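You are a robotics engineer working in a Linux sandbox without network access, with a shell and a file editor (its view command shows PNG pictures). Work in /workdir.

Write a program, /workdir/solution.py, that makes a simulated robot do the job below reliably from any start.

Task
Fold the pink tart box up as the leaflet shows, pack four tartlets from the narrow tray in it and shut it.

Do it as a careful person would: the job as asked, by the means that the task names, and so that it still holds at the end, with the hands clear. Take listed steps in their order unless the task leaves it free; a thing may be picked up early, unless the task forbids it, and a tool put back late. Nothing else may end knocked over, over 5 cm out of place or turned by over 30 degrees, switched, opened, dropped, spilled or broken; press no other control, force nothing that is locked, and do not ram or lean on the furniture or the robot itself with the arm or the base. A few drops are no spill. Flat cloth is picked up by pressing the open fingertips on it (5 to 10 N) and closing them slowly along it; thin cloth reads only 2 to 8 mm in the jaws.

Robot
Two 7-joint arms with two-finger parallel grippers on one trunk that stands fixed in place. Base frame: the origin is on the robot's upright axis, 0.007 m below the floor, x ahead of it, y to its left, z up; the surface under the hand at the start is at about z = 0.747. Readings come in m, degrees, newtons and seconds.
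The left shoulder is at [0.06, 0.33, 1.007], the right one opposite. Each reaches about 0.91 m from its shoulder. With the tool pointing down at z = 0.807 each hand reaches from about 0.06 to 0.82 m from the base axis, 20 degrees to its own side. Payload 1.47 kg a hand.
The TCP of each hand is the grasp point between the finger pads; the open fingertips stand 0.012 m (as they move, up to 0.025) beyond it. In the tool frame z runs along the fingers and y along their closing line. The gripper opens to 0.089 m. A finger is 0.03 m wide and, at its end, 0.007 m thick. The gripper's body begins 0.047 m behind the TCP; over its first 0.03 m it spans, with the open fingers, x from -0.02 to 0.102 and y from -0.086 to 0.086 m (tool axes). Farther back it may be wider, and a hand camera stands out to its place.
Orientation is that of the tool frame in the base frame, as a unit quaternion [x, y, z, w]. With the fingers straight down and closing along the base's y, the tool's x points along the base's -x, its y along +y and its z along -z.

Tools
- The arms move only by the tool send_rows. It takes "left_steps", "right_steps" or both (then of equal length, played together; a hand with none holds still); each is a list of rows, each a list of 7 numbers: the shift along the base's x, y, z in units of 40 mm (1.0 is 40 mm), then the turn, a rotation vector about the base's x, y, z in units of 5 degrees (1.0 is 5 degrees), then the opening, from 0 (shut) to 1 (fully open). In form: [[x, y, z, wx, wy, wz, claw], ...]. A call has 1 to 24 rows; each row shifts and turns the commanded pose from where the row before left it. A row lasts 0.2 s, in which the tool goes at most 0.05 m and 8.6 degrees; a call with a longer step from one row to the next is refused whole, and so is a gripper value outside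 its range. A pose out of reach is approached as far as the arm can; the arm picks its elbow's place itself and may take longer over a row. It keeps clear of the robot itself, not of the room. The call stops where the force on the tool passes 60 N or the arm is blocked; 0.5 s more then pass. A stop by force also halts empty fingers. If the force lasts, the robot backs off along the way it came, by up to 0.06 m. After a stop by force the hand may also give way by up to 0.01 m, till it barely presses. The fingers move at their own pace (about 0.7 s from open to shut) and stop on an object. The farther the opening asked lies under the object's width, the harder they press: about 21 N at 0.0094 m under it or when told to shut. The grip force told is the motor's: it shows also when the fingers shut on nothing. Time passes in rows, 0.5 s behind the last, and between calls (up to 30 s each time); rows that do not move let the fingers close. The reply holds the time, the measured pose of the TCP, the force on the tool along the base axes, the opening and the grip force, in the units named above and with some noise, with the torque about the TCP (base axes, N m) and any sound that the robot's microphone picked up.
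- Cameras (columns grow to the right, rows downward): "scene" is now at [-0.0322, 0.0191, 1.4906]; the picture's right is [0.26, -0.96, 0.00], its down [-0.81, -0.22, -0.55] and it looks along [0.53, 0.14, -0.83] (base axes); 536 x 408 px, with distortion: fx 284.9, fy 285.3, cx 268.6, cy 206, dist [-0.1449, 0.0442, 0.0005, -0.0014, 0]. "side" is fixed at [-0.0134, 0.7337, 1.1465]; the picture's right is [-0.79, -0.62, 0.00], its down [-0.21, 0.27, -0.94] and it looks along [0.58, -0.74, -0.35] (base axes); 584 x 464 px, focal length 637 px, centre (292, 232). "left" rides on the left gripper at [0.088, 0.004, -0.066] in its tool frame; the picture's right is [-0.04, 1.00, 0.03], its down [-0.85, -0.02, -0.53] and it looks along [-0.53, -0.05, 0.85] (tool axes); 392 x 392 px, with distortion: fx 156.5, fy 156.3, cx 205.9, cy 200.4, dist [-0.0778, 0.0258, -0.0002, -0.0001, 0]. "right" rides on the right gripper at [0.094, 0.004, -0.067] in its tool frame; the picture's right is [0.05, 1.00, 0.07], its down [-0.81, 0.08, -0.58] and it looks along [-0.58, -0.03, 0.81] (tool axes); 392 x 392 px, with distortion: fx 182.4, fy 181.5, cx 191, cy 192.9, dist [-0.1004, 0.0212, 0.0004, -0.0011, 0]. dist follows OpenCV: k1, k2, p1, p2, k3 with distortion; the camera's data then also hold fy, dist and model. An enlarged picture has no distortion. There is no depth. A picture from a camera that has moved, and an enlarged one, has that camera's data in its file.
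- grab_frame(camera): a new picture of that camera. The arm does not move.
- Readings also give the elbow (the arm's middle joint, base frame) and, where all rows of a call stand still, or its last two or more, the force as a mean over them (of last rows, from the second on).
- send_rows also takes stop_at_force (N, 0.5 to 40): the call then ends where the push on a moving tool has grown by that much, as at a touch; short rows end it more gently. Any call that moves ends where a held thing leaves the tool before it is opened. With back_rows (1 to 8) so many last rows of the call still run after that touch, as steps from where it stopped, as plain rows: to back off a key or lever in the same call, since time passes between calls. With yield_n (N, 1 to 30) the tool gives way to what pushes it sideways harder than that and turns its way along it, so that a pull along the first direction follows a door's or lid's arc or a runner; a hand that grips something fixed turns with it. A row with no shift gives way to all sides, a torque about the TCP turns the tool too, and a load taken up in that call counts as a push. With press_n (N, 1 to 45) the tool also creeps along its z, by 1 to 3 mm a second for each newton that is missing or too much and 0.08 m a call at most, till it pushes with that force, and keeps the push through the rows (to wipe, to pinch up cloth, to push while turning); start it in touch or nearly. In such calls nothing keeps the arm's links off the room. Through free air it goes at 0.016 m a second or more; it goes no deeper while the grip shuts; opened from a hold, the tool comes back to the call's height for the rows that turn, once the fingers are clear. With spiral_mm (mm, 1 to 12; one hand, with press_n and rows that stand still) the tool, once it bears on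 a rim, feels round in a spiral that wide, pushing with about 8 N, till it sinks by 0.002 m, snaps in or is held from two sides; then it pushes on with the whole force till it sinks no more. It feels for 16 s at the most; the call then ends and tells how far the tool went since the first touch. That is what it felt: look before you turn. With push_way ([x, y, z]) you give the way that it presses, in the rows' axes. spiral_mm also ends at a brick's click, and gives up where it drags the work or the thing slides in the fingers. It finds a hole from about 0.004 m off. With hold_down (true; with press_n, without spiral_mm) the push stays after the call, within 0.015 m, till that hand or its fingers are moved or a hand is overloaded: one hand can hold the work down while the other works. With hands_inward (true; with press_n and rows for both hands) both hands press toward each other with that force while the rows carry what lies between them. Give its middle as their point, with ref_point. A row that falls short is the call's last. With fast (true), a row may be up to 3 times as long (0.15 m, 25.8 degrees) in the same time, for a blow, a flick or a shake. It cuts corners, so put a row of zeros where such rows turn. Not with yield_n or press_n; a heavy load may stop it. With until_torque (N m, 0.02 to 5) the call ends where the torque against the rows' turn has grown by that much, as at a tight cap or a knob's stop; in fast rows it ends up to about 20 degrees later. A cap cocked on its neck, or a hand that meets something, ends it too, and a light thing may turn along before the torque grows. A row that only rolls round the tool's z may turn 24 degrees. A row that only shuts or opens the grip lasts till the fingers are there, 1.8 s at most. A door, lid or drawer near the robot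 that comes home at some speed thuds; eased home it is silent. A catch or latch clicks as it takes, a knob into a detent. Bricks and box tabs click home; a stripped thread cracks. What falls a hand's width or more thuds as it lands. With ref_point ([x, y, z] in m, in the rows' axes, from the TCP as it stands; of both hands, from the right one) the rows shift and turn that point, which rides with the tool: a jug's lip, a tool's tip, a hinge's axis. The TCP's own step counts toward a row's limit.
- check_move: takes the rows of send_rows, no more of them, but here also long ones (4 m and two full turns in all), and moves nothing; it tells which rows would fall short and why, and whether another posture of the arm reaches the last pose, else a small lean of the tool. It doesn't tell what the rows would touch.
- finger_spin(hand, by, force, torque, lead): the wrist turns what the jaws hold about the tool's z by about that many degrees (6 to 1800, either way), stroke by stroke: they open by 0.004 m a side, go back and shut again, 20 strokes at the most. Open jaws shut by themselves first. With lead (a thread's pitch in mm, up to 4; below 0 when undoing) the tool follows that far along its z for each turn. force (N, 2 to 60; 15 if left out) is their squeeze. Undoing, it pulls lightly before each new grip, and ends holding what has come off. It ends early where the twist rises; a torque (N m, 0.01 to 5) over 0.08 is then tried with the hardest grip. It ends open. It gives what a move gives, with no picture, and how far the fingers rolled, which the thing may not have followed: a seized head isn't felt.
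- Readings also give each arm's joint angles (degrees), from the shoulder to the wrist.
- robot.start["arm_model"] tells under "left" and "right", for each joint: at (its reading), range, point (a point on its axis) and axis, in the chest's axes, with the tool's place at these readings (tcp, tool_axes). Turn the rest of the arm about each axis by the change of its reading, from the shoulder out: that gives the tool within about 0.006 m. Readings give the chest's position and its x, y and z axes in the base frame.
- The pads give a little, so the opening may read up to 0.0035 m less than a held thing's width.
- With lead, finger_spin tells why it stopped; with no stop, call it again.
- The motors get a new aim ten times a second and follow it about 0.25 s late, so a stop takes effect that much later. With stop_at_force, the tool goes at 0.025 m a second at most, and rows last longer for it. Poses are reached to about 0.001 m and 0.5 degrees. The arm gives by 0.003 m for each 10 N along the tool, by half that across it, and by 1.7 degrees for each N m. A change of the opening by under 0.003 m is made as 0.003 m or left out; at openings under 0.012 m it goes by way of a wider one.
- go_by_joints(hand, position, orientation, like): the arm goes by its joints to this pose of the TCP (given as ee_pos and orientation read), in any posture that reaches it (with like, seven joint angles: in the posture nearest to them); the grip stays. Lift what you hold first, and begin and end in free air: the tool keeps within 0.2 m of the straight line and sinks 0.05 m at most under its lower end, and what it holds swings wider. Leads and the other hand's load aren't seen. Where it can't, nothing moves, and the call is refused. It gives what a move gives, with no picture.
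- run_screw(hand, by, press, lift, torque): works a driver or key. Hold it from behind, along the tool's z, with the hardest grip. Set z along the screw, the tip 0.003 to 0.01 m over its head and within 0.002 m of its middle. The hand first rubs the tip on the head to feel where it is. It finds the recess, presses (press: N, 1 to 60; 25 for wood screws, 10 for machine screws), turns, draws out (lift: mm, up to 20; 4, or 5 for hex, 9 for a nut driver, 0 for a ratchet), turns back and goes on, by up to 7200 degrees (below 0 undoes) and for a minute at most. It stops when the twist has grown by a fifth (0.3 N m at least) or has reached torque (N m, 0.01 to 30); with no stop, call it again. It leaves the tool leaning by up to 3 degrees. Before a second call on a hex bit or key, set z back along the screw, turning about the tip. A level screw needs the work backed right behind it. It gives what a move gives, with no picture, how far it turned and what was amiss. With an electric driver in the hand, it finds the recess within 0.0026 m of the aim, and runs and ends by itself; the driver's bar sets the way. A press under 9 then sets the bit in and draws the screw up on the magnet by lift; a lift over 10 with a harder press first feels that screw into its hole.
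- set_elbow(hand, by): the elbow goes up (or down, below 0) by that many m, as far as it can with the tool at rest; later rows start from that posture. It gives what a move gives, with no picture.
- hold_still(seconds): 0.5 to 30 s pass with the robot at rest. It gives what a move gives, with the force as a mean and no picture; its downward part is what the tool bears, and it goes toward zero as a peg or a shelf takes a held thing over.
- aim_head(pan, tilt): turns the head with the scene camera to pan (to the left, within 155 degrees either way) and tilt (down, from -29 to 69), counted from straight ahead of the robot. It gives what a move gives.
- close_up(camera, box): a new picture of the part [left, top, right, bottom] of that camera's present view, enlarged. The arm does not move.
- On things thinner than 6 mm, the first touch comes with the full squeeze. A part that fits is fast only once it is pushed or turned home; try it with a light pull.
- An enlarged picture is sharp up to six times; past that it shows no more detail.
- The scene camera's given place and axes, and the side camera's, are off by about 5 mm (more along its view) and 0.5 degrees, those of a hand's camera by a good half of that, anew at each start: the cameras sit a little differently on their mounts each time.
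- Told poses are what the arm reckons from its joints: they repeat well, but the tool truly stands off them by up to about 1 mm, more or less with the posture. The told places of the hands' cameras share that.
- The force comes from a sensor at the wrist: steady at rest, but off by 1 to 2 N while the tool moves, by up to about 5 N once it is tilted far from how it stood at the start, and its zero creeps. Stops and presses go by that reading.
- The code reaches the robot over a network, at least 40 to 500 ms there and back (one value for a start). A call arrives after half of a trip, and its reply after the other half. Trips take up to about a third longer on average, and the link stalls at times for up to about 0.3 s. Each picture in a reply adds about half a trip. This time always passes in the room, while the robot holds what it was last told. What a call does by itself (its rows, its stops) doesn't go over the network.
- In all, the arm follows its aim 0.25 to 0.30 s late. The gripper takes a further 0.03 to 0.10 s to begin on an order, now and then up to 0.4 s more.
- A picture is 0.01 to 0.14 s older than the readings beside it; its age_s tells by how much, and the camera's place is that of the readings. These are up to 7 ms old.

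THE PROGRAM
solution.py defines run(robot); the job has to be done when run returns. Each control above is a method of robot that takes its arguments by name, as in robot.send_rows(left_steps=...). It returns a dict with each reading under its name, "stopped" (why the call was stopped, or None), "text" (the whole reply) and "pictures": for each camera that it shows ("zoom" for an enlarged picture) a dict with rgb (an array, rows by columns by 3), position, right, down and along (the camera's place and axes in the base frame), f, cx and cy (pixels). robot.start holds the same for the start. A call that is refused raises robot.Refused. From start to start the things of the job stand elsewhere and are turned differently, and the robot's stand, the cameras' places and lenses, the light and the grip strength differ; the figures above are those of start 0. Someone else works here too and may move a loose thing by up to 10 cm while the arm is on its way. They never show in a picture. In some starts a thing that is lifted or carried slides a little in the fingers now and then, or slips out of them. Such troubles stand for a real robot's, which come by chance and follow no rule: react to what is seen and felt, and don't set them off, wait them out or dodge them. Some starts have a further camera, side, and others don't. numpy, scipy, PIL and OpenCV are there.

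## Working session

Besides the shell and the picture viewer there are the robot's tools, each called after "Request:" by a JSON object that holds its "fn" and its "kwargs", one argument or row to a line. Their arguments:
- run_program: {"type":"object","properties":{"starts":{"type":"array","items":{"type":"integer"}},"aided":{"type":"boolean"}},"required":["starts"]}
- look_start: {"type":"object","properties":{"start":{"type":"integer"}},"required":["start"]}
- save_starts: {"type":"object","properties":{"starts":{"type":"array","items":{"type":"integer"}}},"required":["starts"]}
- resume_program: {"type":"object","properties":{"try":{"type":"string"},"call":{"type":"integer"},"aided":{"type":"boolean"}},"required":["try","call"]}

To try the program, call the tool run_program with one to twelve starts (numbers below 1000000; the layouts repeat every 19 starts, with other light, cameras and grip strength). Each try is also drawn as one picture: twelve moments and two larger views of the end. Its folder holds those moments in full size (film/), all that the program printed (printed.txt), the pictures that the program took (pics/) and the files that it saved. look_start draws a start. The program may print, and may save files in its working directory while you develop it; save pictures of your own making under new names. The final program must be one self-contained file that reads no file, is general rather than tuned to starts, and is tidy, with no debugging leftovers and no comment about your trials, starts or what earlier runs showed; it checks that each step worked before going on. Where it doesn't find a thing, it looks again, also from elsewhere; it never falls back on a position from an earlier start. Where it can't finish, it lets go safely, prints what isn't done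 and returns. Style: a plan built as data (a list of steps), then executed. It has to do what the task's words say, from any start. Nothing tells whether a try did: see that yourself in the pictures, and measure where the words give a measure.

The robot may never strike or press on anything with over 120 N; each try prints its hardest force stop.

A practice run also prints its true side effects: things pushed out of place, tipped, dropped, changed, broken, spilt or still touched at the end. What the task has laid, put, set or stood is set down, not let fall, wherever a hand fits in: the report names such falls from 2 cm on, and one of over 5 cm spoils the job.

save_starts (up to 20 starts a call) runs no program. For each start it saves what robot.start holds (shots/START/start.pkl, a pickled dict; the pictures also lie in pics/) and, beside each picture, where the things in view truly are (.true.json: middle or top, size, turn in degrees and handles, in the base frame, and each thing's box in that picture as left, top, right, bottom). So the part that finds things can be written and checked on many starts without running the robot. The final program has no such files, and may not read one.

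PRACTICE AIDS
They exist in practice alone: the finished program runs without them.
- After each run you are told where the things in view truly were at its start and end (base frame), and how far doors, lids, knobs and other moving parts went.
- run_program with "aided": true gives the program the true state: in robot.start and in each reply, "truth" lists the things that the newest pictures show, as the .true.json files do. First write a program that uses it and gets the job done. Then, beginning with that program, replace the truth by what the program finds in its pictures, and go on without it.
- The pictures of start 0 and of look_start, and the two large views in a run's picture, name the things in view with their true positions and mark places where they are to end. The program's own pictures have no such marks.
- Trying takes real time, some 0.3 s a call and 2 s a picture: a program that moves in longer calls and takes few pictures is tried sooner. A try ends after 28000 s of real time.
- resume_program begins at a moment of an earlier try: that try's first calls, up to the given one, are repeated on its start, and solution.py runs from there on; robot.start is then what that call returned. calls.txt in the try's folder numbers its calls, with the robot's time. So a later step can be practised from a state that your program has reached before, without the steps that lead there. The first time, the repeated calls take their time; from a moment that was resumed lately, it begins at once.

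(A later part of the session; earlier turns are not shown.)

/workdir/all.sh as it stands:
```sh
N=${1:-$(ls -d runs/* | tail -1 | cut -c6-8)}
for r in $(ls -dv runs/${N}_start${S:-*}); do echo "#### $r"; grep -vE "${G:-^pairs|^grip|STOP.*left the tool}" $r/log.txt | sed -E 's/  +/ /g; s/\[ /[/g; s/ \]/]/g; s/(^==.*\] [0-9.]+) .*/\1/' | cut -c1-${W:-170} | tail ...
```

```bash
cd /workdir && W=200 G='^$|^pairs|^tartlet|look|STOP' bash all.sh
```

```text
#### runs/100_start201
(0.6,6.0) == 0 find the blank and the tartlets True t=40 real=50 call=59 [545.4 -109.5 740.4] 162.0 
RES 0 0 0.053 49:50.8SS/1.5 z-0.3 up31 | 52:51.2/1.1 z1.0 up31 | 49:49.5S/2.6 z1.3 up31 | 52:51.2/1.0 z0.8 up30 | 49:49.5S/2.6 z1.1 up30
RES 0 24 0.053 49:50.8S/1.7 z-0.1 up32 | 49:49.5S/2.7 z1.5 up31 | 49:50.2/2.5 z2.0 up30 | 49:50.5S/1.9 z0.8 up31 | 52:51.2/1.4S z1.1 up29
RES 1 0 0.053 49:50.2/1.5 z0.9 up30 | 49:49.5/2.1 z1.8 up27 | 49:49.5/1.4 z1.1 up31 | 49:49.5/1.7 z1.1 up31 | 49:49.5SS/1.4 z-0.7 up32
RES 1 24 0.053 49:49.5/1.6 z1.3 up31 | 49:49.5S/1.4 z1.1 up30 | 49:49.5/1.5 z1.4 up30 | 49:49.5/1.6 z1.2 up30 | 49:49.2/1.9 z1.4 up30
RES 2 0 0.053 49:50.2/2.0 z1.7 up31 | 49:49.5/1.8 z1.6 up30 | 49:50.5S/1.5 z-0.2 up31 | 49:50.8S/1.5 z0.2 up32 | 49:49.5/2.3 z2.2 up30
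RES 2 12 0.053 49:50.2S/1.4 z0.0 up30 | 49:49.5/1.8 z1.4 up30 | 49:50.5S/1.1 z-0.3 up32 | 49:49.5/2.2 z1.8 up30 | 49:49.2/1.9 z1.1 up31
RES 3 0 0.053 49:50.5S/2.6 z0.4 up31 | 49:50.8S/2.1 z0.2 up31 | 49:49.5S/3.1 z0.2 up31 | 49:50.2S/2.7 z2.2 up30 | 49:49.5S/2.7 z0.0 up32
RES 3 12 0.053 49:50.2S/2.3 z1.4 up31 | 52:52.8/0.7 z0.4 up31 | 49:49.5S/2.6 z-0.3 up32 | 49:49.5S/2.6 z1.3 up31 | 49:49.5S/2.6 z1.7 up31
#### runs/100_start204
(0.1,4.2) == 0 find the blank and the tartlets True t=43 real=51 call=60 [507.8 -249.6 750.] 184.7 
RES 0 0 the left hand finds no free way []
RES 0 24 the tartlet is not where it should be []
RES 1 0 the left hand finds no free way []
RES 1 24 0.054 46:46.7SS/1.0 z0.1 up31 | 49:49.2/0.8 z0.4 up31 | 46:46.7S/1.1 z0.0 up31 | 46:46.7/0.9 z1.3 up32 | 49:49.6S/0.5 z-0.2 up32
RES 2 0 the left hand finds no free way ['46:46.7SS/1.0 z0.1 up31', '49:49.2/0.8 z0.4 up31', '46:46.7S/1.1 z0.0 up31', '46:46.7/0.9 z1.3 up32', '49:49.6S/0.5 z-0.2 up32']
RES 2 12 the left hand finds no free way ['46:46.7SS/1.0 z0.1 up31', '49:49.2/0.8 z0.4 up31', '46:46.7S/1.1 z0.0 up31', '46:46.7/0.9 z1.3 up32', '49:49.6S/0.5 z-0.2 up32']
RES 3 0 the left hand finds no free way ['46:46.7SS/1.0 z0.1 up31', '49:49.2/0.8 z0.4 up31', '46:46.7S/1.1 z0.0 up31', '46:46.7/0.9 z1.3 up32', '49:49.6S/0.5 z-0.2 up32']
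 ! 238 left hand out of reach, approached as far as the arm can: row 5 (row 5: the arm is
 ! 238 stretched; short by 0.003 m and 0.0 degrees)
RES 3 12 the left hand did not get where it should []
#### runs/100_start206
(1.3,4.6) == 0 find the blank and the tartlets True t=51 real=58 call=59 [408.2 -63.3 747.3] 168.1 
RES 0 0 the left hand finds no free way []
RES 0 24 0.046 43:43.6/0.6 z1.2 up31 | 40:41.2/1.6 z2.7 up32 | 43:43.2/0.7 z1.5 up31 | 40:41.2/1.5 z1.1 up31 | 43:43.2/0.5 z1.1 up31
RES 1 0 0.046 40:40.8/1.4 z2.1 up31 | 43:43.6/0.6 z-0.2 up32 | 40:40.8/1.3 z2.0 up32 | 40:40.4/1.5 z1.5 up31 | 43:43.6/0.5 z1.3 up32
RES 1 24 0.046 40:40.8/1.0 z1.0 up32 | 40:40.8S/0.7 z0.7 up32 | 40:40.4/1.2 z0.4 up31 | 40:40.4/1.1 z0.4 up31 | 40:40.8/1.2 z0.7 up32
RES 2 0 0.046 40:40.8S/1.1 z0.8 up31 | 40:40.4S/1.0 z-0.1 up32 | 40:40.8/0.7S z-0.1 up32 | 40:40.4/0.5 z0.8 up31 | 40:40.0/0.5 z0.4 up31
RES 2 12 0.046 40:40.8/0.8 z1.4 up32 | 43:43.6/0.3S z-0.1 up32 | 40:40.4S/1.3 z1.1 up32 | 40:40.8/0.9 z0.5 up32 | 40:40.8/0.9 z0.9 up32
RES 3 0 0.046 40:40.8S/1.6 z0.3 up32 | 43:43.6/0.7 z1.2 up31 | 40:40.8/0.9 z1.5 up31 | 40:41.2S/1.2 z1.7 up31 | 43:43.2/0.5 z1.8 up32
RES 3 12 0.046 40:40.8/1.1 z1.0 up31 | 40:40.8S/1.4 z0.9 up32 | 40:40.8/1.1 z0.8 up31 | 40:40.4/1.4 z0.0 up32 | 40:40.8/0.9 z0.7 up31
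```

```bash
cd /workdir && ls && cat src/a_head.py src/b_box.py src/c_arm.py
```

```text
all.sh
build.py
cl.sh
dev
ed.py
final.py
last.sh
mont.py
pics
runs
shots
solution.py
src
src_ctx10
src_ctx5
src_ctx9
start0
sum.sh
tr.py
v
"""Fold the pink tart box, pack four tartlets in it and shut it.

Lengths are in mm, angles in degrees, forces in N; poses are 4 x 4 matrices.
"""
import re
from collections import namedtuple
from itertools import product

import cv2
import numpy as np
from scipy.spatial.transform import Rotation


class Trouble(Exception):
    """A step did not go as it should."""


class NoWay(Trouble):
    """The arms cannot get there."""


class Unseen(Trouble):
    """The pictures do not show the box."""


class Moved(Trouble):
    """A thing is no longer where the motion was planned for."""


class Slipped(Trouble):
    """What the fingers held or led has left them."""


# ---------------------------------------------------------------- geometry

def vec(*values):
    return np.array(values, float)


def unit(v):
    return np.asarray(v, float) / np.linalg.norm(v, axis=-1, keepdims=True)


def shift(x=0.0, y=0.0, z=0.0):
    pose = np.eye(4)
    pose[:3, 3] = x, y, z
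    return pose


def turn(x=0.0, y=0.0, z=0.0):
    """The pose that turns by this rotation vector."""
    pose = np.eye(4)
    pose[:3, :3] = cv2.Rodrigues(np.radians(vec(x, y, z)))[0]
    return pose


def place(pose, points):
    return np.asarray(points, float) @ pose[:3, :3].T + pose[:3, 3]


def between(a, b):
    """The shift and the rotation vector that lead from pose a to pose b."""
    turned = Rotation.from_matrix(b[..., :3, :3] @ np.swapaxes(a[..., :3, :3], -1, -2))
    return b[..., :3, 3] - a[..., :3, 3], turned.as_rotvec(degrees=True)


def apart(points, others):
    """How far each point lies from the nearest of the others, seen from above."""
    return np.linalg.norm(points[:, None, :2] - others[None, :, :2], axis=2).min(axis=1, initial=1e3)


def sin(angle):
    return np.sin(np.radians(angle))


def cos(angle):
    return np.cos(np.radians(angle))


def heading(v):
    return np.degrees(np.arctan2(v[1], v[0]))


UP = vec(0, 0, 1)


# ---------------------------------------------------------------- the box

CARD = 1.6
HALF_X, HALF_Y, WALL, LID = 86.0, 89.5, 54.8, 171.2

# A panel's frame lies on its crease: x runs outward over the panel, y along the crease,
# z out of its inner face. The base has x toward the robot and y toward the lid.
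Panel = namedtuple("Panel", "parent crease outline")


def _panel(parent, x, y, facing, outline, mirror=1):
    return Panel(parent, shift(x, y) @ turn(z=facing),
                 np.array([(u, mirror * v, 0.0) for u, v in outline[::mirror]]))


def _taper(length, root, end=None):
    end = end or root
    return [(0, -root), (length, -end), (length, end), (0, root)]


_EAR = [(0, 2.3), (59.3, 2.3), (59.3, 42.5), (39.3, 52.8), (0, 52.8)]
_WING = [(0, 4.7), (9.5, 6.7), (19.5, 12.7), (29, 23.2), (38.5, 38.2), (47.5, 56.7),
         (47.5, 149.7), (0, 167.7)]
PANELS = {
    "base": _panel(None, 0, 0, 0, [(-HALF_X, -HALF_Y), (HALF_X, -HALF_Y),
                                   (HALF_X, HALF_Y), (-HALF_X, HALF_Y)]),
    "near side": _panel("base", HALF_X, 0, 0, _taper(54, 87.7)),
    "far side": _panel("base", -HALF_X, 0, 180, _taper(54, 87.7)),
    "near front ear": _panel("near side", 0, -87.7, -90, _EAR),
    "near back ear": _panel("near side", 0, 87.7, 90, _EAR, -1),
    "far front ear": _panel("far side", 0, 87.7, 90, _EAR, -1),
    "far back ear": _panel("far side", 0, -87.7, -90, _EAR),
    "front wall": _panel("base", 0, -HALF_Y, -90, _taper(WALL, 87)),
    "wall top": _panel("front wall", WALL, 0, 0, _taper(4.5, 84)),
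    "inner wall": _panel("wall top", 4.5, 0, 0, _taper(52, 84, 81)),
    "back wall": _panel("base", 0, HALF_Y, 90, _taper(WALL, 86)),
    "lid": _panel("back wall", WALL, 0, 0, _taper(LID, 82.5)),
    "near wing": _panel("lid", 0, -82.5, -90, _WING),
    "far wing": _panel("lid", 0, 82.5, 90, _WING, -1),
    "flap": _panel("lid", LID, 0, 0, _taper(48, 78.5, 66.7)),
}
CREASES = list(PANELS)[1:]


def length(panel):
    return PANELS[panel].outline[:, 0].max()


class Box:
    """Where the box lies (the middle of the base's card) and how far each crease is folded."""

    def __init__(self, middle, yaw):
        self.middle, self.yaw = np.array(middle, float), yaw
        self.angle = dict.fromkeys(PANELS, 0.0)

    def crease(self, panel):
        """The frame that the panel would have if it were not folded."""
        parent, crease, _ = PANELS[panel]
        if parent is None:
            return shift(*self.middle) @ turn(z=self.yaw)
        return self.frame(parent) @ crease

    def frame(self, panel="base"):
        return self.crease(panel) @ turn(y=-self.angle[panel])

    def frames(self):
        frames = {"base": self.frame()}
        for panel, (parent, crease, _) in list(PANELS.items())[1:]:
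            frames[panel] = frames[parent] @ crease @ turn(y=-self.angle[panel])
        return np.array(list(frames.values()))

    def outline(self, panel):
        return place(self.frame(panel), PANELS[panel].outline)

    def folded(self, angles):
        """The same box with some creases at other angles."""
        box = Box(self.middle, self.yaw)
        box.angle = {**self.angle, **angles}
        return box

    def changed(self, by):
        """The box after a change of its middle, its yaw and the angles of all creases."""
        box = self.folded({panel: self.angle[panel] + more for panel, more in zip(CREASES, by[4:])})
        box.middle, box.yaw = self.middle + by[:3], self.yaw + by[3]
        return box

    def distance(self, other):
        return np.linalg.norm(self.outline("base") - other.outline("base"), axis=1).max()

    def laid_open(self):
        return self.folded(dict.fromkeys(("front wall", "wall top", "back wall", "lid"), 0.0))

    def raised_points(self):
        """Points all over the card that stands up from the table."""
        points = []
        for panel in PANELS:
            corners = self.outline(panel)
            for a, b in zip(corners, np.roll(corners, 1, axis=0)):
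                points.extend(np.linspace(a, b, int(np.linalg.norm(a - b) / 15) + 1, endpoint=False))
        points.extend(place(self.frame("lid"), list(product((30, 70, 110, 145), (-45, 0, 45), [0]))))
        points = np.array(points)
        return points[points[:, 2] > self.middle[2] + 8]


# ---------------------------------------------------------------- the arms

OPEN = 88.7
PAD = 15.0      # half the width of a finger
THICK = 6.0     # a finger's thickness at its end

FAST, SLOW, SINK, CREEP = 45.0, 15.0, 11.0, 5.0     # mm per row
MOST_GIVE = 28.0    # an arm that stays much farther behind its aim counts as blocked
TABLE = 747.0   # roughly; it is measured before a hand goes down

# A waypoint: the tool's pose, the opening of the jaws and the pace that leads there. Once there,
# the hand may feel for a Push, may wait, must then bear at least the given load, and may pause
# while the other hand takes its turn. The sound, if any, is what the waypoint is meant to bring about.
Way = namedtuple("Way", "pose width pace push wait load pause sound", defaults=(FAST, None, 0.0, 0.0, False, None))

# The force to push with, how far it may be off, how far the hand may creep on to find it,
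# and whether it also gives way sideways.
Push = namedtuple("Push", "force slack travel ease", defaults=(False,))

# Fingers down, closing along x.
DOWN = np.array([[0, 1, 0, 0], [1, 0, 0, 0], [0, 0, -1, 0], [0, 0, 0, 1]], float)


def tip(width):
    """How far the fingertips stand beyond the TCP."""
    return np.interp(width, [0, 20, 49, 70, OPEN], [24.8, 25.2, 23.2, 19.0, 12.0])


def moved(way, by):
    return way._replace(pose=shift(*by) @ way.pose)


def flipped(ways):
    """The same waypoints with the hand's camera on the other side."""
    return [way._replace(pose=way.pose @ turn(z=180)) for way in ways]


def turns(ways):
    """The slices of the waypoints from one pause to the next."""
    ends = [index + 1 for index, way in enumerate(ways[:-1]) if way.pause]
    return [slice(begin, end) for begin, end in zip([0] + ends, ends + [len(ways)])]


def hand_at(way):
    balls = hand_balls(way.width)
    return np.column_stack([place(way.pose, balls[:, :3]), balls[:, 3]])


def hand_balls(width):
    """Balls (x, y, z, radius) that cover the hand; the last four cover the fingers."""
    knuckle, end = np.interp(width, [0, 45, OPEN], [34, 57, 68]), tip(width)
    balls = [(0, 0, z, 47) for z in (-262, -225, -185, -148)]
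    balls += [(89, 0, -80, 27), (55, 0, -100, 20), (-38, 0, -99, 26), (0, 0, -68, 24)]
    for y, z, radius in ((20, -105, 37), (30, -68, 24), (knuckle, end - 60 - width / 11, 19),
                         (width / 2 + 10, end - 42, 16), (width / 2 + 4, end - 14, 14)):
        balls += [(0, y, z, radius), (0, -y, z, radius)]
    return np.array(balls, float)


def gap(balls, others):
    """The least distance between two sets of balls."""
    a, b = balls[..., :3], others[..., :3]
    square = ((a * a).sum(-1)[..., :, None] + (b * b).sum(-1)[..., None, :]
              - 2 * a @ np.swapaxes(b, -1, -2))
    apart = np.sqrt(np.maximum(square, 0)) - balls[..., :, None, 3] - others[..., None, :, 3]
    return apart.min(axis=(-1, -2), initial=1e3)


class Arm:
    """Kinematics of one arm, for many postures at once."""

    def __init__(self, model, chest):
        self.zero = np.array(model["at"], float)
        self.points = 1000 * (np.array(model["point"]) + chest)
        self.axes = unit(model["axis"])
        self.cross = np.cross(np.eye(3), self.axes[:, None, :])
        self.tool = shift(*1000 * (np.array(model["tcp"]) + chest))
        self.tool[:3, :3] = Rotation.from_matrix(np.array(model["tool_axes"]).T).as_matrix()
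        # Elbow and wrist stay short of folding onto the arm itself.
        self.low, self.high = np.array(model["range"], float).T
        self.low[[3, 5]] = 18, -70
        self.high[[3, 5]] = 168, 150

    def forward(self, joints):
        """The tool's pose, and a point on each joint's axis and its direction."""
        link = np.tile(np.eye(4), (len(joints), 1, 1))
        points, axes = [], []
        for point, axis, cross, by in zip(self.points, self.axes, self.cross, (joints - self.zero).T):
            points.append(link[:, :3, :3] @ point + link[:, :3, 3])
            axes.append(link[:, :3, :3] @ axis)
            step = np.tile(np.eye(4), (len(joints), 1, 1))
            step[:, :3, :3] += sin(by)[:, None, None] * cross + (1 - cos(by))[:, None, None] * (cross @ cross)
            step[:, :3, 3] = point - step[:, :3, :3] @ point
            link = link @ step
        return link @ self.tool, np.stack(points, 1), np.stack(axes, 1)

    def solve(self, joints, goal, rounds):
        """Reach the goal with the least joint motion; gives the joints and how far they miss."""
        for left in range(rounds, -1, -1):
            tool, points, axes = self.forward(joints)
            by, about = between(tool, goal)
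            miss = np.hstack([by / 200, np.radians(about)])
            size = np.linalg.norm(miss, axis=1, keepdims=True)
            if not left or size.max() < 1e-3:
                return joints, 200 * size[:, 0]
            rates = np.concatenate([np.cross(axes, tool[:, None, :3, 3] - points) / 200, axes], 2)
            pull = np.linalg.solve(np.swapaxes(rates, 1, 2) @ rates + 1e-3 * np.eye(6),
                                   (miss / np.maximum(1, size / 0.25))[..., None])
            joints = joints + np.degrees(rates @ pull)[..., 0]

    def slack(self, joints):
        return np.minimum(joints - self.low, self.high - joints).min(axis=-1)

    def balls(self, joints, width):
        """Balls that cover the arm and its hand."""
        tool, points, axes = self.forward(joints)
        shoulder, upper, elbow, wrist = (points[:, i] for i in (1, 2, 3, 5))
        parts = [(shoulder - 160 * UP, 75), (shoulder, 90), ((shoulder + upper) / 2, 70),
                 (upper, 70), (elbow, 90), (wrist, 62)]
        forearm = axes[:, 4] * np.sign((self.points[3] - self.points[5]) @ self.axes[4])
        parts += [(wrist + back * forearm, 68) for back in (60, 130, 200, 265)]
        arm = np.stack([np.column_stack([at, np.full(len(at), radius)]) for at, radius in parts], 1)
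        hand = np.tile(hand_balls(width), (len(joints), 1, 1))
        hand[..., :3] = hand[..., :3] @ np.swapaxes(tool[:, :3, :3], 1, 2) + tool[:, None, :3, 3]
        return np.concatenate([arm, hand], 1)
```

```bash
cd /workdir && cat src/d_motion.py src/e1_view.py
```

```text
class Hand:
    """Moves one hand along waypoints."""

    def __init__(self, rig, name):
        self.rig, self.name = rig, name
        self.side = 1 if name == "left" else -1
        self.arm = Arm(rig.reply["arm_model"][name], np.round(rig.reply["chest position"], 3))
        self.way = Way(self.pose, self.width)
        self.tare = self.force
        self.laden = False

    def reading(self, name):
        return np.array(self.rig.reply[f"{self.name}_{name}"], float)

    @property
    def pose(self):
        pose = shift(*1000 * self.reading("ee_pos"))
        pose[:3, :3] = Rotation.from_quat(self.reading("orientation")).as_matrix()
        return pose

    @property
    def width(self):
        return float(1000 * self.reading("gripper_width"))

    @property
    def joints(self):
        return self.reading("joint angles")

    @property
    def force(self):
        return self.reading("ft_force")

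    @property
    def balls(self):
        return self.arm.balls(self.joints[None], self.width)[0]

    def command(self, control, **arguments):
        stopped = self.rig.call(control, **arguments)["stopped"]
        if stopped:
            for hand in self.rig.hands:
                hand.way = Way(hand.pose, hand.way.width)
            raise (Slipped if "left the tool" in stopped else Trouble)(f"the {self.name} hand {stopped}")

    def go(self, ways):
        """Pass through the waypoints in straight lines."""
        track = [self.way]
        for way in ways:
            last = track[-1]
            by, about = between(last.pose, way.pose)
            count = int(np.ceil(max(np.linalg.norm(by) / way.pace, np.linalg.norm(about) / 7.5,
                                    abs(way.width - last.width) / 2 / way.pace, 1)))
            if way.pose[2, 3] < self.rig.table + 80:
                count = max(count, int(np.ceil(-by[2] / SINK)))
            for part in np.linspace(0, 1, count + 1)[1:]:
                pose = turn(*part * about) @ last.pose
                pose[:3, 3] = last.pose[:3, 3] + part * by
                track.append(way._replace(pose=pose, width=last.width + part * (way.width - last.width)))
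        track = track[1:]
        while track:
            chunk, track = track[:24], track[24:]
            rows = [[*(between(a.pose, b.pose) / vec([40], [5])).ravel(), np.clip(b.width / OPEN, 0, 1)]
                    for a, b in zip([self.way] + chunk, chunk)]
            self.way, kept = chunk[-1], self.rig.other(self).way
            try:
                self.command("send_rows", **{f"{self.name}_steps": np.array(rows).tolist()})
            except Slipped as slip:
                # Fingers that were only pressed apart read as a grip, and as a slip afterwards.
                if self.laden:
                    raise
                track = chunk[int(re.search(r"row (\d+)|$", str(slip)).group(1) or len(chunk)) - 1:] + track
                self.rig.other(self).press_again(kept)
                return self.go([way for way in track if way.sound not in self.rig.heard])
            if np.linalg.norm((self.pose - self.way.pose)[:3, 3]) > 7 + 1.3 * np.linalg.norm(self.force):
                self.way = Way(self.pose, self.way.width)
                raise Trouble(f"the {self.name} hand did not get where it should")

    def press_again(self, way):
        """Build up, bit by bit, the push that a stop has let off."""
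        by = (self.way.pose - way.pose)[:3, 3]
        for part in np.linspace(1, 0, int(np.linalg.norm(by) / 8) + 2)[1:]:
            self.go([moved(way, part * by)])

    def swing(self, pose, joints):
        """Go to a pose by the joints."""
        self.command("go_by_joints", hand=self.name, position=(pose[:3, 3] / 1000).tolist(),
                     orientation=Rotation.from_matrix(pose[:3, :3]).as_quat().tolist(),
                     like=joints.tolist())
        self.way = Way(pose, self.way.width)

    def feel(self, push, sound):
        """Creep on, or back, until the fingers push as hard as asked."""
        along, begin = unit(push.force), self.pose[:3, 3]
        give, step = vec(0.65, 0.65, 0.4), np.zeros(3)
        for count in range(15):
            missing = push.force + self.force - self.tare
            lack = missing @ along
            sideways = (missing - lack * along) * (push.ease and count < 4)
            missing = lack * along * (abs(lack) > push.slack) + sideways * (np.linalg.norm(sideways) > 1.7)
            crept, behind = (self.pose[:3, 3] - begin) @ along, (self.way.pose - self.pose)[:3, 3] @ along
            if not missing.any() or crept > push.travel or behind > MOST_GIVE or sound in self.rig.heard:
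                return
            give *= np.where(missing * step < 0, 0.5, 1)
            step = missing * give
            self.go([moved(self.way, step / max(1, np.linalg.norm(step) / 4))])

    def grip_force(self):
        """The mean of a few readings."""
        return np.mean([self.rig.call("hold_still", seconds=0.5)[f"{self.name}_finger_force"] for _ in range(3)])

    def grip_gently(self):
        """Close the jaws step by step on something soft, neither hard nor deep; gives the opening that holds it."""
        touches = 0
        for width in np.arange(55.5, 36, -3.1):
            self.go([self.way._replace(width=width)] * 2)
            force = self.grip_force()
            touches += force > 0.3
            if force > 0.9 or touches > 1:
                return width
        raise Trouble(f"the {self.name} hand found nothing to grip")

    def perform(self, ways):
        """Do a stroke; what a push finds out about the place carries over to the rest of it."""
        found, batch = np.zeros(3), []
        for way in ways:
            if way.sound in self.rig.heard:
                continue
            way = moved(way, found)
            if way.push:
                # An arm that presses down strays outward; one that pushes outward sinks.
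                outward = unit((way.pose[:3, 3] - self.arm.points[1]) * (1, 1, 0))
                way = moved(way, 0.2 * way.push.force[2] * outward + 0.12 * (way.push.force @ outward) * UP)
            batch.append(way)
            if way.push or way.wait:
                self.go(batch)
                batch = []
            if way.push:
                self.feel(way.push, way.sound)
                found += (self.way.pose - way.pose)[:3, 3]
            if way.wait:
                self.rig.call("hold_still", seconds=way.wait)
            if way.load or way.push: loaded(self, way)  #DEV
            if np.linalg.norm(self.force - self.tare) < way.load:
                raise Slipped(f"the {self.name} hand does not feel the card")
        self.go(batch)


# Steps (back, outward, up) that may take a hand clear of its work, and places (ahead, outward, up) to wait in.
EXITS = [(0, 0, 0), (0, 0, 60), (0, 90, 40), (60, 0, 110), (60, 90, 110), (0, 180, 110), (60, 180, 220), (80, 280, 160)]
STANDS = [(330, 320, 290), (300, 420, 330), (430, 430, 380), (230, 330, 440), (150, 440, 400)]

# One way to do a stroke: the stroke, its waypoints, the first posture, and the arm along it.
Option = namedtuple("Option", "cost stroke ways joints balls")


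def stay(width, *poses):
    """The stroke that consists of fixed poses."""
    return lambda: [Way(pose, width) for pose in poses]


def crowding(room):
    return np.where(room < 0, np.inf, np.maximum(0, 25 - room) / 5)


def cheapest(things, cost):
    """The things whose cost is finite, the cheapest first."""
    costs = np.array([cost(thing) for thing in things])
    return [things[i] for i in np.argsort(costs)[:np.isfinite(costs).sum()]]


class Rig:
    """The robot, with what it needs to keep its arms clear of the room and of each other."""

    def __init__(self, robot):
        self.robot, self.reply = robot, robot.start
        self.left, self.right = self.hands = Hand(self, "left"), Hand(self, "right")
        self.table = TABLE
        self.wall = min(-510.0, (self.right.balls @ (0, 1, 0, -1)).min() - 12)      # free at least this far right
        self.things = self.card = np.zeros((0, 4))
        self.holder = None      # the hand that pins the box down
        self.heard = []

    def call(self, control, **arguments):
        self.reply = getattr(self.robot, control)(**arguments)
        self.heard += re.findall(r"\w+", " ".join(re.findall(r"heard:(.*)", self.reply["text"])))
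        return self.reply

    def other(self, hand):
        return self.right if hand is self.left else self.left

    def room(self, balls):
        """How far the balls keep from the table, the things on it, the wall and the mast."""
        x, y, z, radius = np.moveaxis(balls[..., 2:, :], -1, 0)
        planes = np.minimum(np.minimum(z - self.table, y - self.wall), np.hypot(x + 60, y) - 90) - radius
        return np.minimum(planes.min(axis=-1), gap(balls[..., 2:, :], self.things))

    def options(self, hand, strokes):
        """The postures in which the hand can do one of these strokes, best first."""
        if not strokes:
            return []
        ways = [stroke() for stroke in strokes]
        seeds = [hand.joints] + [(j1, -10, j3, 120, j5, 70, 0) for j1, j3, j5
                                 in product((-20, 30, 80), (-50, 0, 50), (-70, 0, 70))]
        index = np.repeat(np.arange(len(strokes)), len(seeds))
        poses = np.array([[way.pose for way in each] for each in ways])
        joints, _ = hand.arm.solve(np.tile(seeds, (len(strokes), 1)), poses[index, 0], 60)
        joints = first = (joints + 180) % 360 - 180
        cost = (1.5 * index / len(strokes) + np.abs(joints - hand.joints).max(axis=1) / 150
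                + (joints[:, 2] / 70) ** 2 + (joints[:, 4] / 140) ** 2)
        # There is no room over the table to turn the forearm right over.
        worst, balls = np.where(np.abs(joints[:, 4]) > 110, np.inf, 0), []
        for step, way in enumerate(ways[0]):
            joints, miss = hand.arm.solve(joints, poses[index, step], 12)
            balls.append(hand.arm.balls(joints, way.width))
            strain = crowding(hand.arm.slack(joints) - 5) + crowding(self.room(balls[-1][:, :-4]))
            worst = np.maximum(worst, np.where(miss > 1, np.inf, strain))
        cost, balls = cost + worst, np.stack(balls, 1)
        options = []
        for i in np.argsort(cost)[:np.isfinite(cost).sum()]:
            if not any(o.ways is ways[index[i]] and np.abs(o.joints - first[i]).max() < 25 for o in options):
                options.append(Option(cost[i], strokes[index[i]], ways[index[i]], first[i], balls[i]))
        return options

    def stands(self, hand):
        """Postures high over the hand's own side of the table, to wait in or to pass through."""
        spots = [shift(x, hand.side * y, self.table + z) for x, y, z in STANDS]
        return self.options(hand, [stay(hand.way.width, spot @ turn(z=yaw) @ DOWN)
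                                   for spot in spots for yaw in (0, 180, 90, 270)])

    def route(self, hand, option, stands=()):
        """A free way to the start of a stroke: straight out, over by the joints, straight in.

        It is a list of poses with their postures, and may lead through one of the stands.
        """
        others = self.other(hand).balls

        def room(joints, width):
            balls = hand.arm.balls(joints, width)
            return np.column_stack([self.room(balls), gap(balls, self.card), gap(balls, others)])

        def exits(joints, way):
            found = []
            for back, out, up in EXITS:
                by, track = vec(-back, hand.side * out, up), [joints[None]]
                for part in np.linspace(0, 1, 7)[1:]:
                    reached, miss = hand.arm.solve(track[-1], shift(*part * by) @ way.pose, 6)
                    track.append(reached)
                rooms = room(np.vstack(track), max(way.width, hand.way.width))
                if miss[0] < 1 and hand.arm.slack(reached)[0] > 3 and (rooms > np.minimum(10, rooms[0] - 3)).all():
                    found.append((shift(*by) @ way.pose, reached[0]))
            return found

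        def free(before, after):
            track = np.linspace(before[1], after[1], int(np.abs(after[1] - before[1]).max() / 4) + 6)
            path = hand.arm.forward(track)[0][:, :3, 3]
            stray = np.linalg.norm(path - np.linspace(path[0], path[-1], len(path)), axis=1).max()
            if stray > 150 or path[[0, -1], 2].min() - path[:, 2].min() > 35:
                return False
            rooms = room(track, hand.way.width)
            return (rooms > np.clip(rooms[[0, -1]].min(axis=0) - 1, 3, 15)).all()

        if gap(option.balls[0], others) < 3:
            return None
        outs, ins = exits(hand.joints, hand.way), exits(option.joints, option.ways[0])
        for i, k in sorted(np.ndindex(len(outs), len(ins)), key=sum):
            if free(outs[i], ins[k]):
                return [outs[i], ins[k]]
        for stand in stands:
            via = stand.ways[0].pose, stand.joints
            out, over = (next((end for end in ends if free(end, via)), None) for ends in (outs, ins))
            if out and over:
                return [out, via, over]
        return None

    def travel(self, hand, option, stands=()):
        """Bring the hand to the start of a stroke, if there is a free way."""
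        route = self.route(hand, option, stands)
        if route is None:
            return False
        if not np.allclose(route[0][0], hand.way.pose):
            hand.go([Way(route[0][0], hand.way.width)])
        try:
            for pose, joints in route[1:]:
                hand.swing(pose, joints)
        except self.robot.Refused:
            return False
        first = option.ways[0]
        if not np.allclose(hand.way.pose, first.pose) or first.width != hand.way.width:
            hand.go([first])
        hand.tare = hand.force
        return True

    def reach(self, hand, options):
        """Bring the hand to the start of the best stroke that it can do beside the other; gives that stroke."""
        others = self.other(hand).balls
        options = cheapest(options, lambda option: option.cost + crowding(gap(option.balls, others).min()))[:8]
        if options and self.travel(hand, options[0]):
            return options[0].stroke
        stands = options and self.stands(hand)
        return next((option.stroke for option in options if self.travel(hand, option, stands)), None)

    def park(self, hand, options=()):
        """Lift the hand out of the way, and well clear of these options of the other hand."""
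        busy = np.vstack([self.other(hand).balls, *[option.balls[0] for option in options]])

        def cost(balls):
            return max(0, 110 - gap(balls, busy)) / 15

        if hand.pose[2, 3] < self.table + 270 or hand.side * hand.pose[1, 3] < 240 or cost(hand.balls) > 0:
            stands = cheapest(self.stands(hand), lambda stand: stand.cost + cost(stand.balls[0]))
            any(self.travel(hand, stand) for stand in stands[:30])


# ---------------------------------------------------------------- pictures

def sample(image, pixels, outside=np.nan):
    """The picture's values at a table of (column, row) places."""
    return cv2.remap(image, pixels.astype(np.float32), None, cv2.INTER_LINEAR, borderValue=(outside,) * 3)


class View:
    """A picture, the camera that took it, and the balls round the arms that may hide things."""

    def __init__(self, picture, camera, balls):
        self.rgb, self.camera, self.balls = picture["rgb"], camera, balls
        self.told = shift(*1000 * np.array(picture["position"]))
        axes = np.column_stack([picture[axis] for axis in ("right", "down", "along")])
        self.told[:3, :3] = Rotation.from_matrix(axes).as_matrix()
        self.pose = self.told
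        self.focal = vec(picture["f"], picture.get("fy", picture["f"]))
        self.centre = vec(picture["cx"], picture["cy"]) - 0.5
        self.size = vec(*self.rgb.shape[1::-1])
        self.distortion = vec(*picture.get("dist", np.zeros(5)))
        red, green, blue = cv2.split(cv2.GaussianBlur(self.rgb.astype(np.float32), (0, 0), 0.7))
        pink = (red - green) / (red + green + 25)
        # Card in the shade looks much pinker than lit card, which must not count as an edge.
        self.pink = np.clip(pink - np.median(pink[pink < np.percentile(pink, 10) + 0.09]), -0.05, 0.17)
        self.vote = np.clip(self.pink / 0.07 - 1, -1, 1)
        self.yellow = (np.minimum(red, green) - blue) / (green + blue + 25)
        washed_out = (red > 250) & (self.pink < 0.07) & (self.yellow < 0.1)
        self.glare = cv2.dilate(washed_out.astype(np.uint8), np.ones((3, 3))) > 0

    def correct(self, error):
        """Allow for the shift and turn by which the camera sits off its told place."""
        self.pose = self.told @ shift(*error[:3]) @ turn(*error[3:])
        return self

    def project(self, points):
        local = (points - self.pose[:3, 3]) @ self.pose[:3, :3]
        x, y = np.moveaxis(np.clip(local[..., :2] / np.maximum(local[..., 2:], 1), -20, 20), -1, 0)
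        k1, k2, p1, p2, k3 = self.distortion
        square = np.minimum(x * x + y * y, 4)
        radial = 1 + square * (k1 + square * (k2 + square * k3)) + 2 * (p1 * y + p2 * x)
        return self.centre + self.focal * np.stack([x * radial + p2 * square, y * radial + p1 * square], -1)

    def rays(self, pixels):
        matrix = np.array([[self.focal[0], 0, self.centre[0]], [0, self.focal[1], self.centre[1]], [0, 0, 1]])
        flat = cv2.undistortPoints(np.reshape(pixels, (-1, 1, 2)).astype(float), matrix, self.distortion)[:, 0]
        return unit(np.column_stack([flat, np.ones(len(flat))]) @ self.pose[:3, :3].T)

    def scale(self, points):
        """Pixels per mm at these points."""
        return self.focal[0] / np.maximum((points - self.pose[:3, 3]) @ self.pose[:3, 2], 1)

    def sees(self, points):
        """Which points lie in the picture, out of the glare and with no arm in front of them."""
        pixels, rays = self.project(points), points - self.pose[:3, 3]
        column, row = np.moveaxis(np.clip(pixels, 0, self.size - 1).astype(int), -1, 0)
        seen = ((pixels > 3) & (pixels < self.size - 4)).all(axis=-1) & ~self.glare[row, column]
        distance = np.linalg.norm(rays, axis=-1)
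        for centre, radius in zip(self.balls[:, :3] - self.pose[:3, 3], self.balls[:, 3]):
            tangent = centre @ centre - (radius + 3) ** 2
            if tangent > 0:
                seen &= (rays @ centre < np.sqrt(tangent) * distance) | (distance ** 2 < tangent)
        return seen

    def silhouette(self, box):
        mask = np.zeros(self.rgb.shape[:2], np.uint8)
        pixels = np.round(16 * self.project(RIM.points(box))).astype(np.int32)
        for panel in range(len(PANELS)):
            cv2.fillPoly(mask, [pixels[RIM.panel == panel]], 1, shift=4)
        return mask.astype(np.float32)


class Rim:
    """Points along the edges of all panels, each with the direction of its edge."""

    def __init__(self):
        rows = [(index, *(a + part * (b - a)), *unit(b - a))
                for index, (_, _, corners) in enumerate(PANELS.values())
                for a, b in zip(corners, np.roll(corners, -1, axis=0))
                for part in np.linspace(0, 1, int(np.linalg.norm(b - a) / 8) + 1, endpoint=False)]
        panel, self.at, self.along = np.split(np.array(rows), [1, 4], axis=1)
        self.panel = panel[:, 0].astype(int)

    def points(self, box, offset=0.0):
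        frames = box.frames()[self.panel]
        return np.einsum("nij,nj->ni", frames[:, :3, :3], self.at + offset) + frames[:, :3, 3]


RIM = Rim()
CELL = 3.0      # mm per cell of a map of the table


def table_map(height, cell=CELL):
    """A grid of points over all that the robot can reach."""
    x, y = np.mgrid[50:1000:cell, -850:850:cell]
    return np.stack([x, y, np.full_like(x, height)], -1)


def search_box(view, box, yaws):
    """Slide the box's outline over the table to where it best covers what is pink."""
    grid = table_map(box.middle[2])
    pixels, seen = view.project(grid), view.sees(grid)
    votes = sample(view.vote, pixels, 0) * seen
    found = []
    for yaw in yaws:
        turned = box.changed(vec(0, 0, 0, yaw - box.yaw))
        shape = sample(view.silhouette(turned), pixels, 0)
        left, top, wide, high = cv2.boundingRect((shape > 0.5).astype(np.uint8))
        if wide:
            scores = cv2.matchTemplate(votes, shape[top:top + high, left:left + wide], cv2.TM_CCORR)
            _, score, _, (column, row) = cv2.minMaxLoc(scores)
            found.append((score, shape.sum(), turned.changed(CELL * vec(row - top, column - left, 0, 0))))
    score, area, best = max(found, key=lambda entry: entry[0], default=(0, 1, None))
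    return best if score > 0.3 * area else None


def search_angles(views, box, panels):
    """Fold these panels to where the box best covers what is pink; in doubt they stay as they are."""
    votes = []
    for view in views if panels else ():
        pixels = np.moveaxis(np.indices(view.pink.shape)[::-1, ::2, ::2], 0, -1)
        seen = view.sees(view.pose[:3, 3] + 2000 * view.rays(pixels)).reshape(pixels.shape[:2])
        weight = np.linalg.norm(box.outline(panels[0]).mean(axis=0) - view.pose[:3, 3]) / view.focal[0] * 2
        votes.append(view.vote[::2, ::2] * seen * weight ** 2)

    def score(guess):
        covered = sum((vote * view.silhouette(guess)[::2, ::2]).sum() for view, vote in zip(views, votes))
        return covered - 6 * sum(abs(guess.angle[panel] - box.angle[panel]) for panel in panels)

    best = box
    for panel in 2 * tuple(panels):
        best = max([best] + [best.folded({panel: angle}) for angle in range(0, 121, 8)], key=score)
    return best


def find_edges(view, box, reach):
    """Where pink ends near the box's outline: which points of the rim, on which face, and where."""
    frames = box.frames()
    facing = np.sign(((view.pose[:3, 3] - frames[:, :3, 3]) * frames[:, :3, 2]).sum(axis=1))
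    face = np.outer(facing[RIM.panel], UP * CARD / 2)
    points = RIM.points(box, face)
    pixels, scale = view.project(points), view.scale(points)
    normal = unit(view.project(RIM.points(box, face + RIM.along)) - pixels + 1e-9)[:, ::-1] * (1, -1)
    steps = np.linspace(-1, 1, 41) * (reach * scale + 2.5)[:, None]
    silhouette = view.silhouette(box)
    inside = sample(silhouette, pixels[:, None] + steps[..., None] * normal[:, None], 0.5)
    outward = inside[:, :14].mean(axis=1) - inside[:, -14:].mean(axis=1)
    normal *= np.where(outward < 0, -1, 1)[:, None]
    lines = pixels[:, None] + steps[..., None] * normal[:, None]
    fall = np.nan_to_num(sample(view.pink, lines - 1.5 * normal[:, None])
                         - sample(view.pink, lines + 1.5 * normal[:, None]))
    peak = fall.argmax(axis=1)[:, None]
    height = np.take_along_axis(fall, peak, 1)
    weight = np.maximum(fall - height / 2, 1e-9) * (np.abs(steps - np.take_along_axis(steps, peak, 1)) < 3)
    found = pixels + normal * np.average(steps, axis=1, weights=weight)[:, None]
    beside = sample(silhouette, (pixels + normal * (1 + scale[:, None]))[None], 1)[0]
    outline = (np.abs(outward) > 0.9) & (beside < 0.5) & view.sees(points)
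    use = outline & (height[:, 0] > 0.04)
    return use, face, found[use], normal[use] / np.hypot(0.5, 0.6 * scale[use, None]), outline.sum()


def fit_box(views, box, errors, information):
    """Adjust the box, and with it the cameras, until its outline lies on the edges in the pictures.

    The unknowns are the changes of the box and then of the cameras, as far as the information
    matrix of what was known before goes. Also gives the share of the outline that fits.
    """
    def state(change):
        mounts = np.pad(change[4 + len(CREASES):], (0, errors.size))[:errors.size]
        return box.changed(change), errors + mounts.reshape(errors.shape)

    def misses(change, edges):
        box, errors = state(change)
        return np.concatenate([
            ((view.correct(errors[view.camera]).project(RIM.points(box, face)[use]) - found) * normal).sum(axis=1)
            for view, (use, face, found, normal, _) in zip(views, edges)])

    change = np.zeros(len(information))
    for reach in (20, 14, 9, 6, 4, 3, 3):
        now, mounts = state(change)
        edges = [find_edges(view.correct(mounts[view.camera]), now, reach) for view in views]
        miss = misses(change, edges)
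        slopes = np.column_stack([(misses(change + step, edges) - miss) / 0.01
                                  for step in 0.01 * np.eye(len(change))])
        step = np.zeros(len(change))
        for _ in range(4):
            weighted = slopes.T / (1 + ((miss + slopes @ step) / (reach / 2)) ** 2) / 4
            gained = information + weighted @ slopes
            step = -np.linalg.solve(gained, weighted @ miss + information @ change)
        change += step
    share = (np.abs(misses(change, edges)) < 3).sum() / max(sum(edge[-1] for edge in edges), 30)
    return *state(change), gained, share


def triangulate(views):
    """Points in space, from corners that are followed through three pictures of one moving camera."""
    greys = [cv2.cvtColor(view.rgb, cv2.COLOR_RGB2GRAY) for view in views]
    greys = [cv2.convertScaleAbs(grey, alpha=110 / grey.mean()) for grey in greys]
    corners = cv2.goodFeaturesToTrack(greys[1], 1200, 0.01, 4)
    if corners is None:
        return np.zeros((0, 3))
    ray, good, depths = views[1].rays(corners), True, []
    for grey, view in zip(greys[::2], views[::2]):
        there, tracked, _ = cv2.calcOpticalFlowPyrLK(greys[1], grey, corners, None, winSize=(11, 11))
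        back, _, _ = cv2.calcOpticalFlowPyrLK(grey, greys[1], there, None, winSize=(11, 11))
        other, base = view.rays(there), (view.pose - views[1].pose)[:3, 3]
        crossing = np.cross(ray, other)
        depths.append((np.cross(base, other) * crossing).sum(axis=1) / ((crossing ** 2).sum(axis=1) + 1e-12))
        skew = view.focal[0] * np.abs((unit(np.cross(base, ray)) * other).sum(axis=1))
        good = good & (tracked[:, 0] > 0) & (np.linalg.norm(back - corners, axis=2)[:, 0] < 0.4) & (skew < 0.7)
    depth = np.mean(depths, axis=0)
    points = views[1].pose[:3, 3] + depth[:, None] * ray
    return points[good & (np.ptp(depths, axis=0) < 0.04 * depth) & (depth < 900) & views[1].sees(points)]
```

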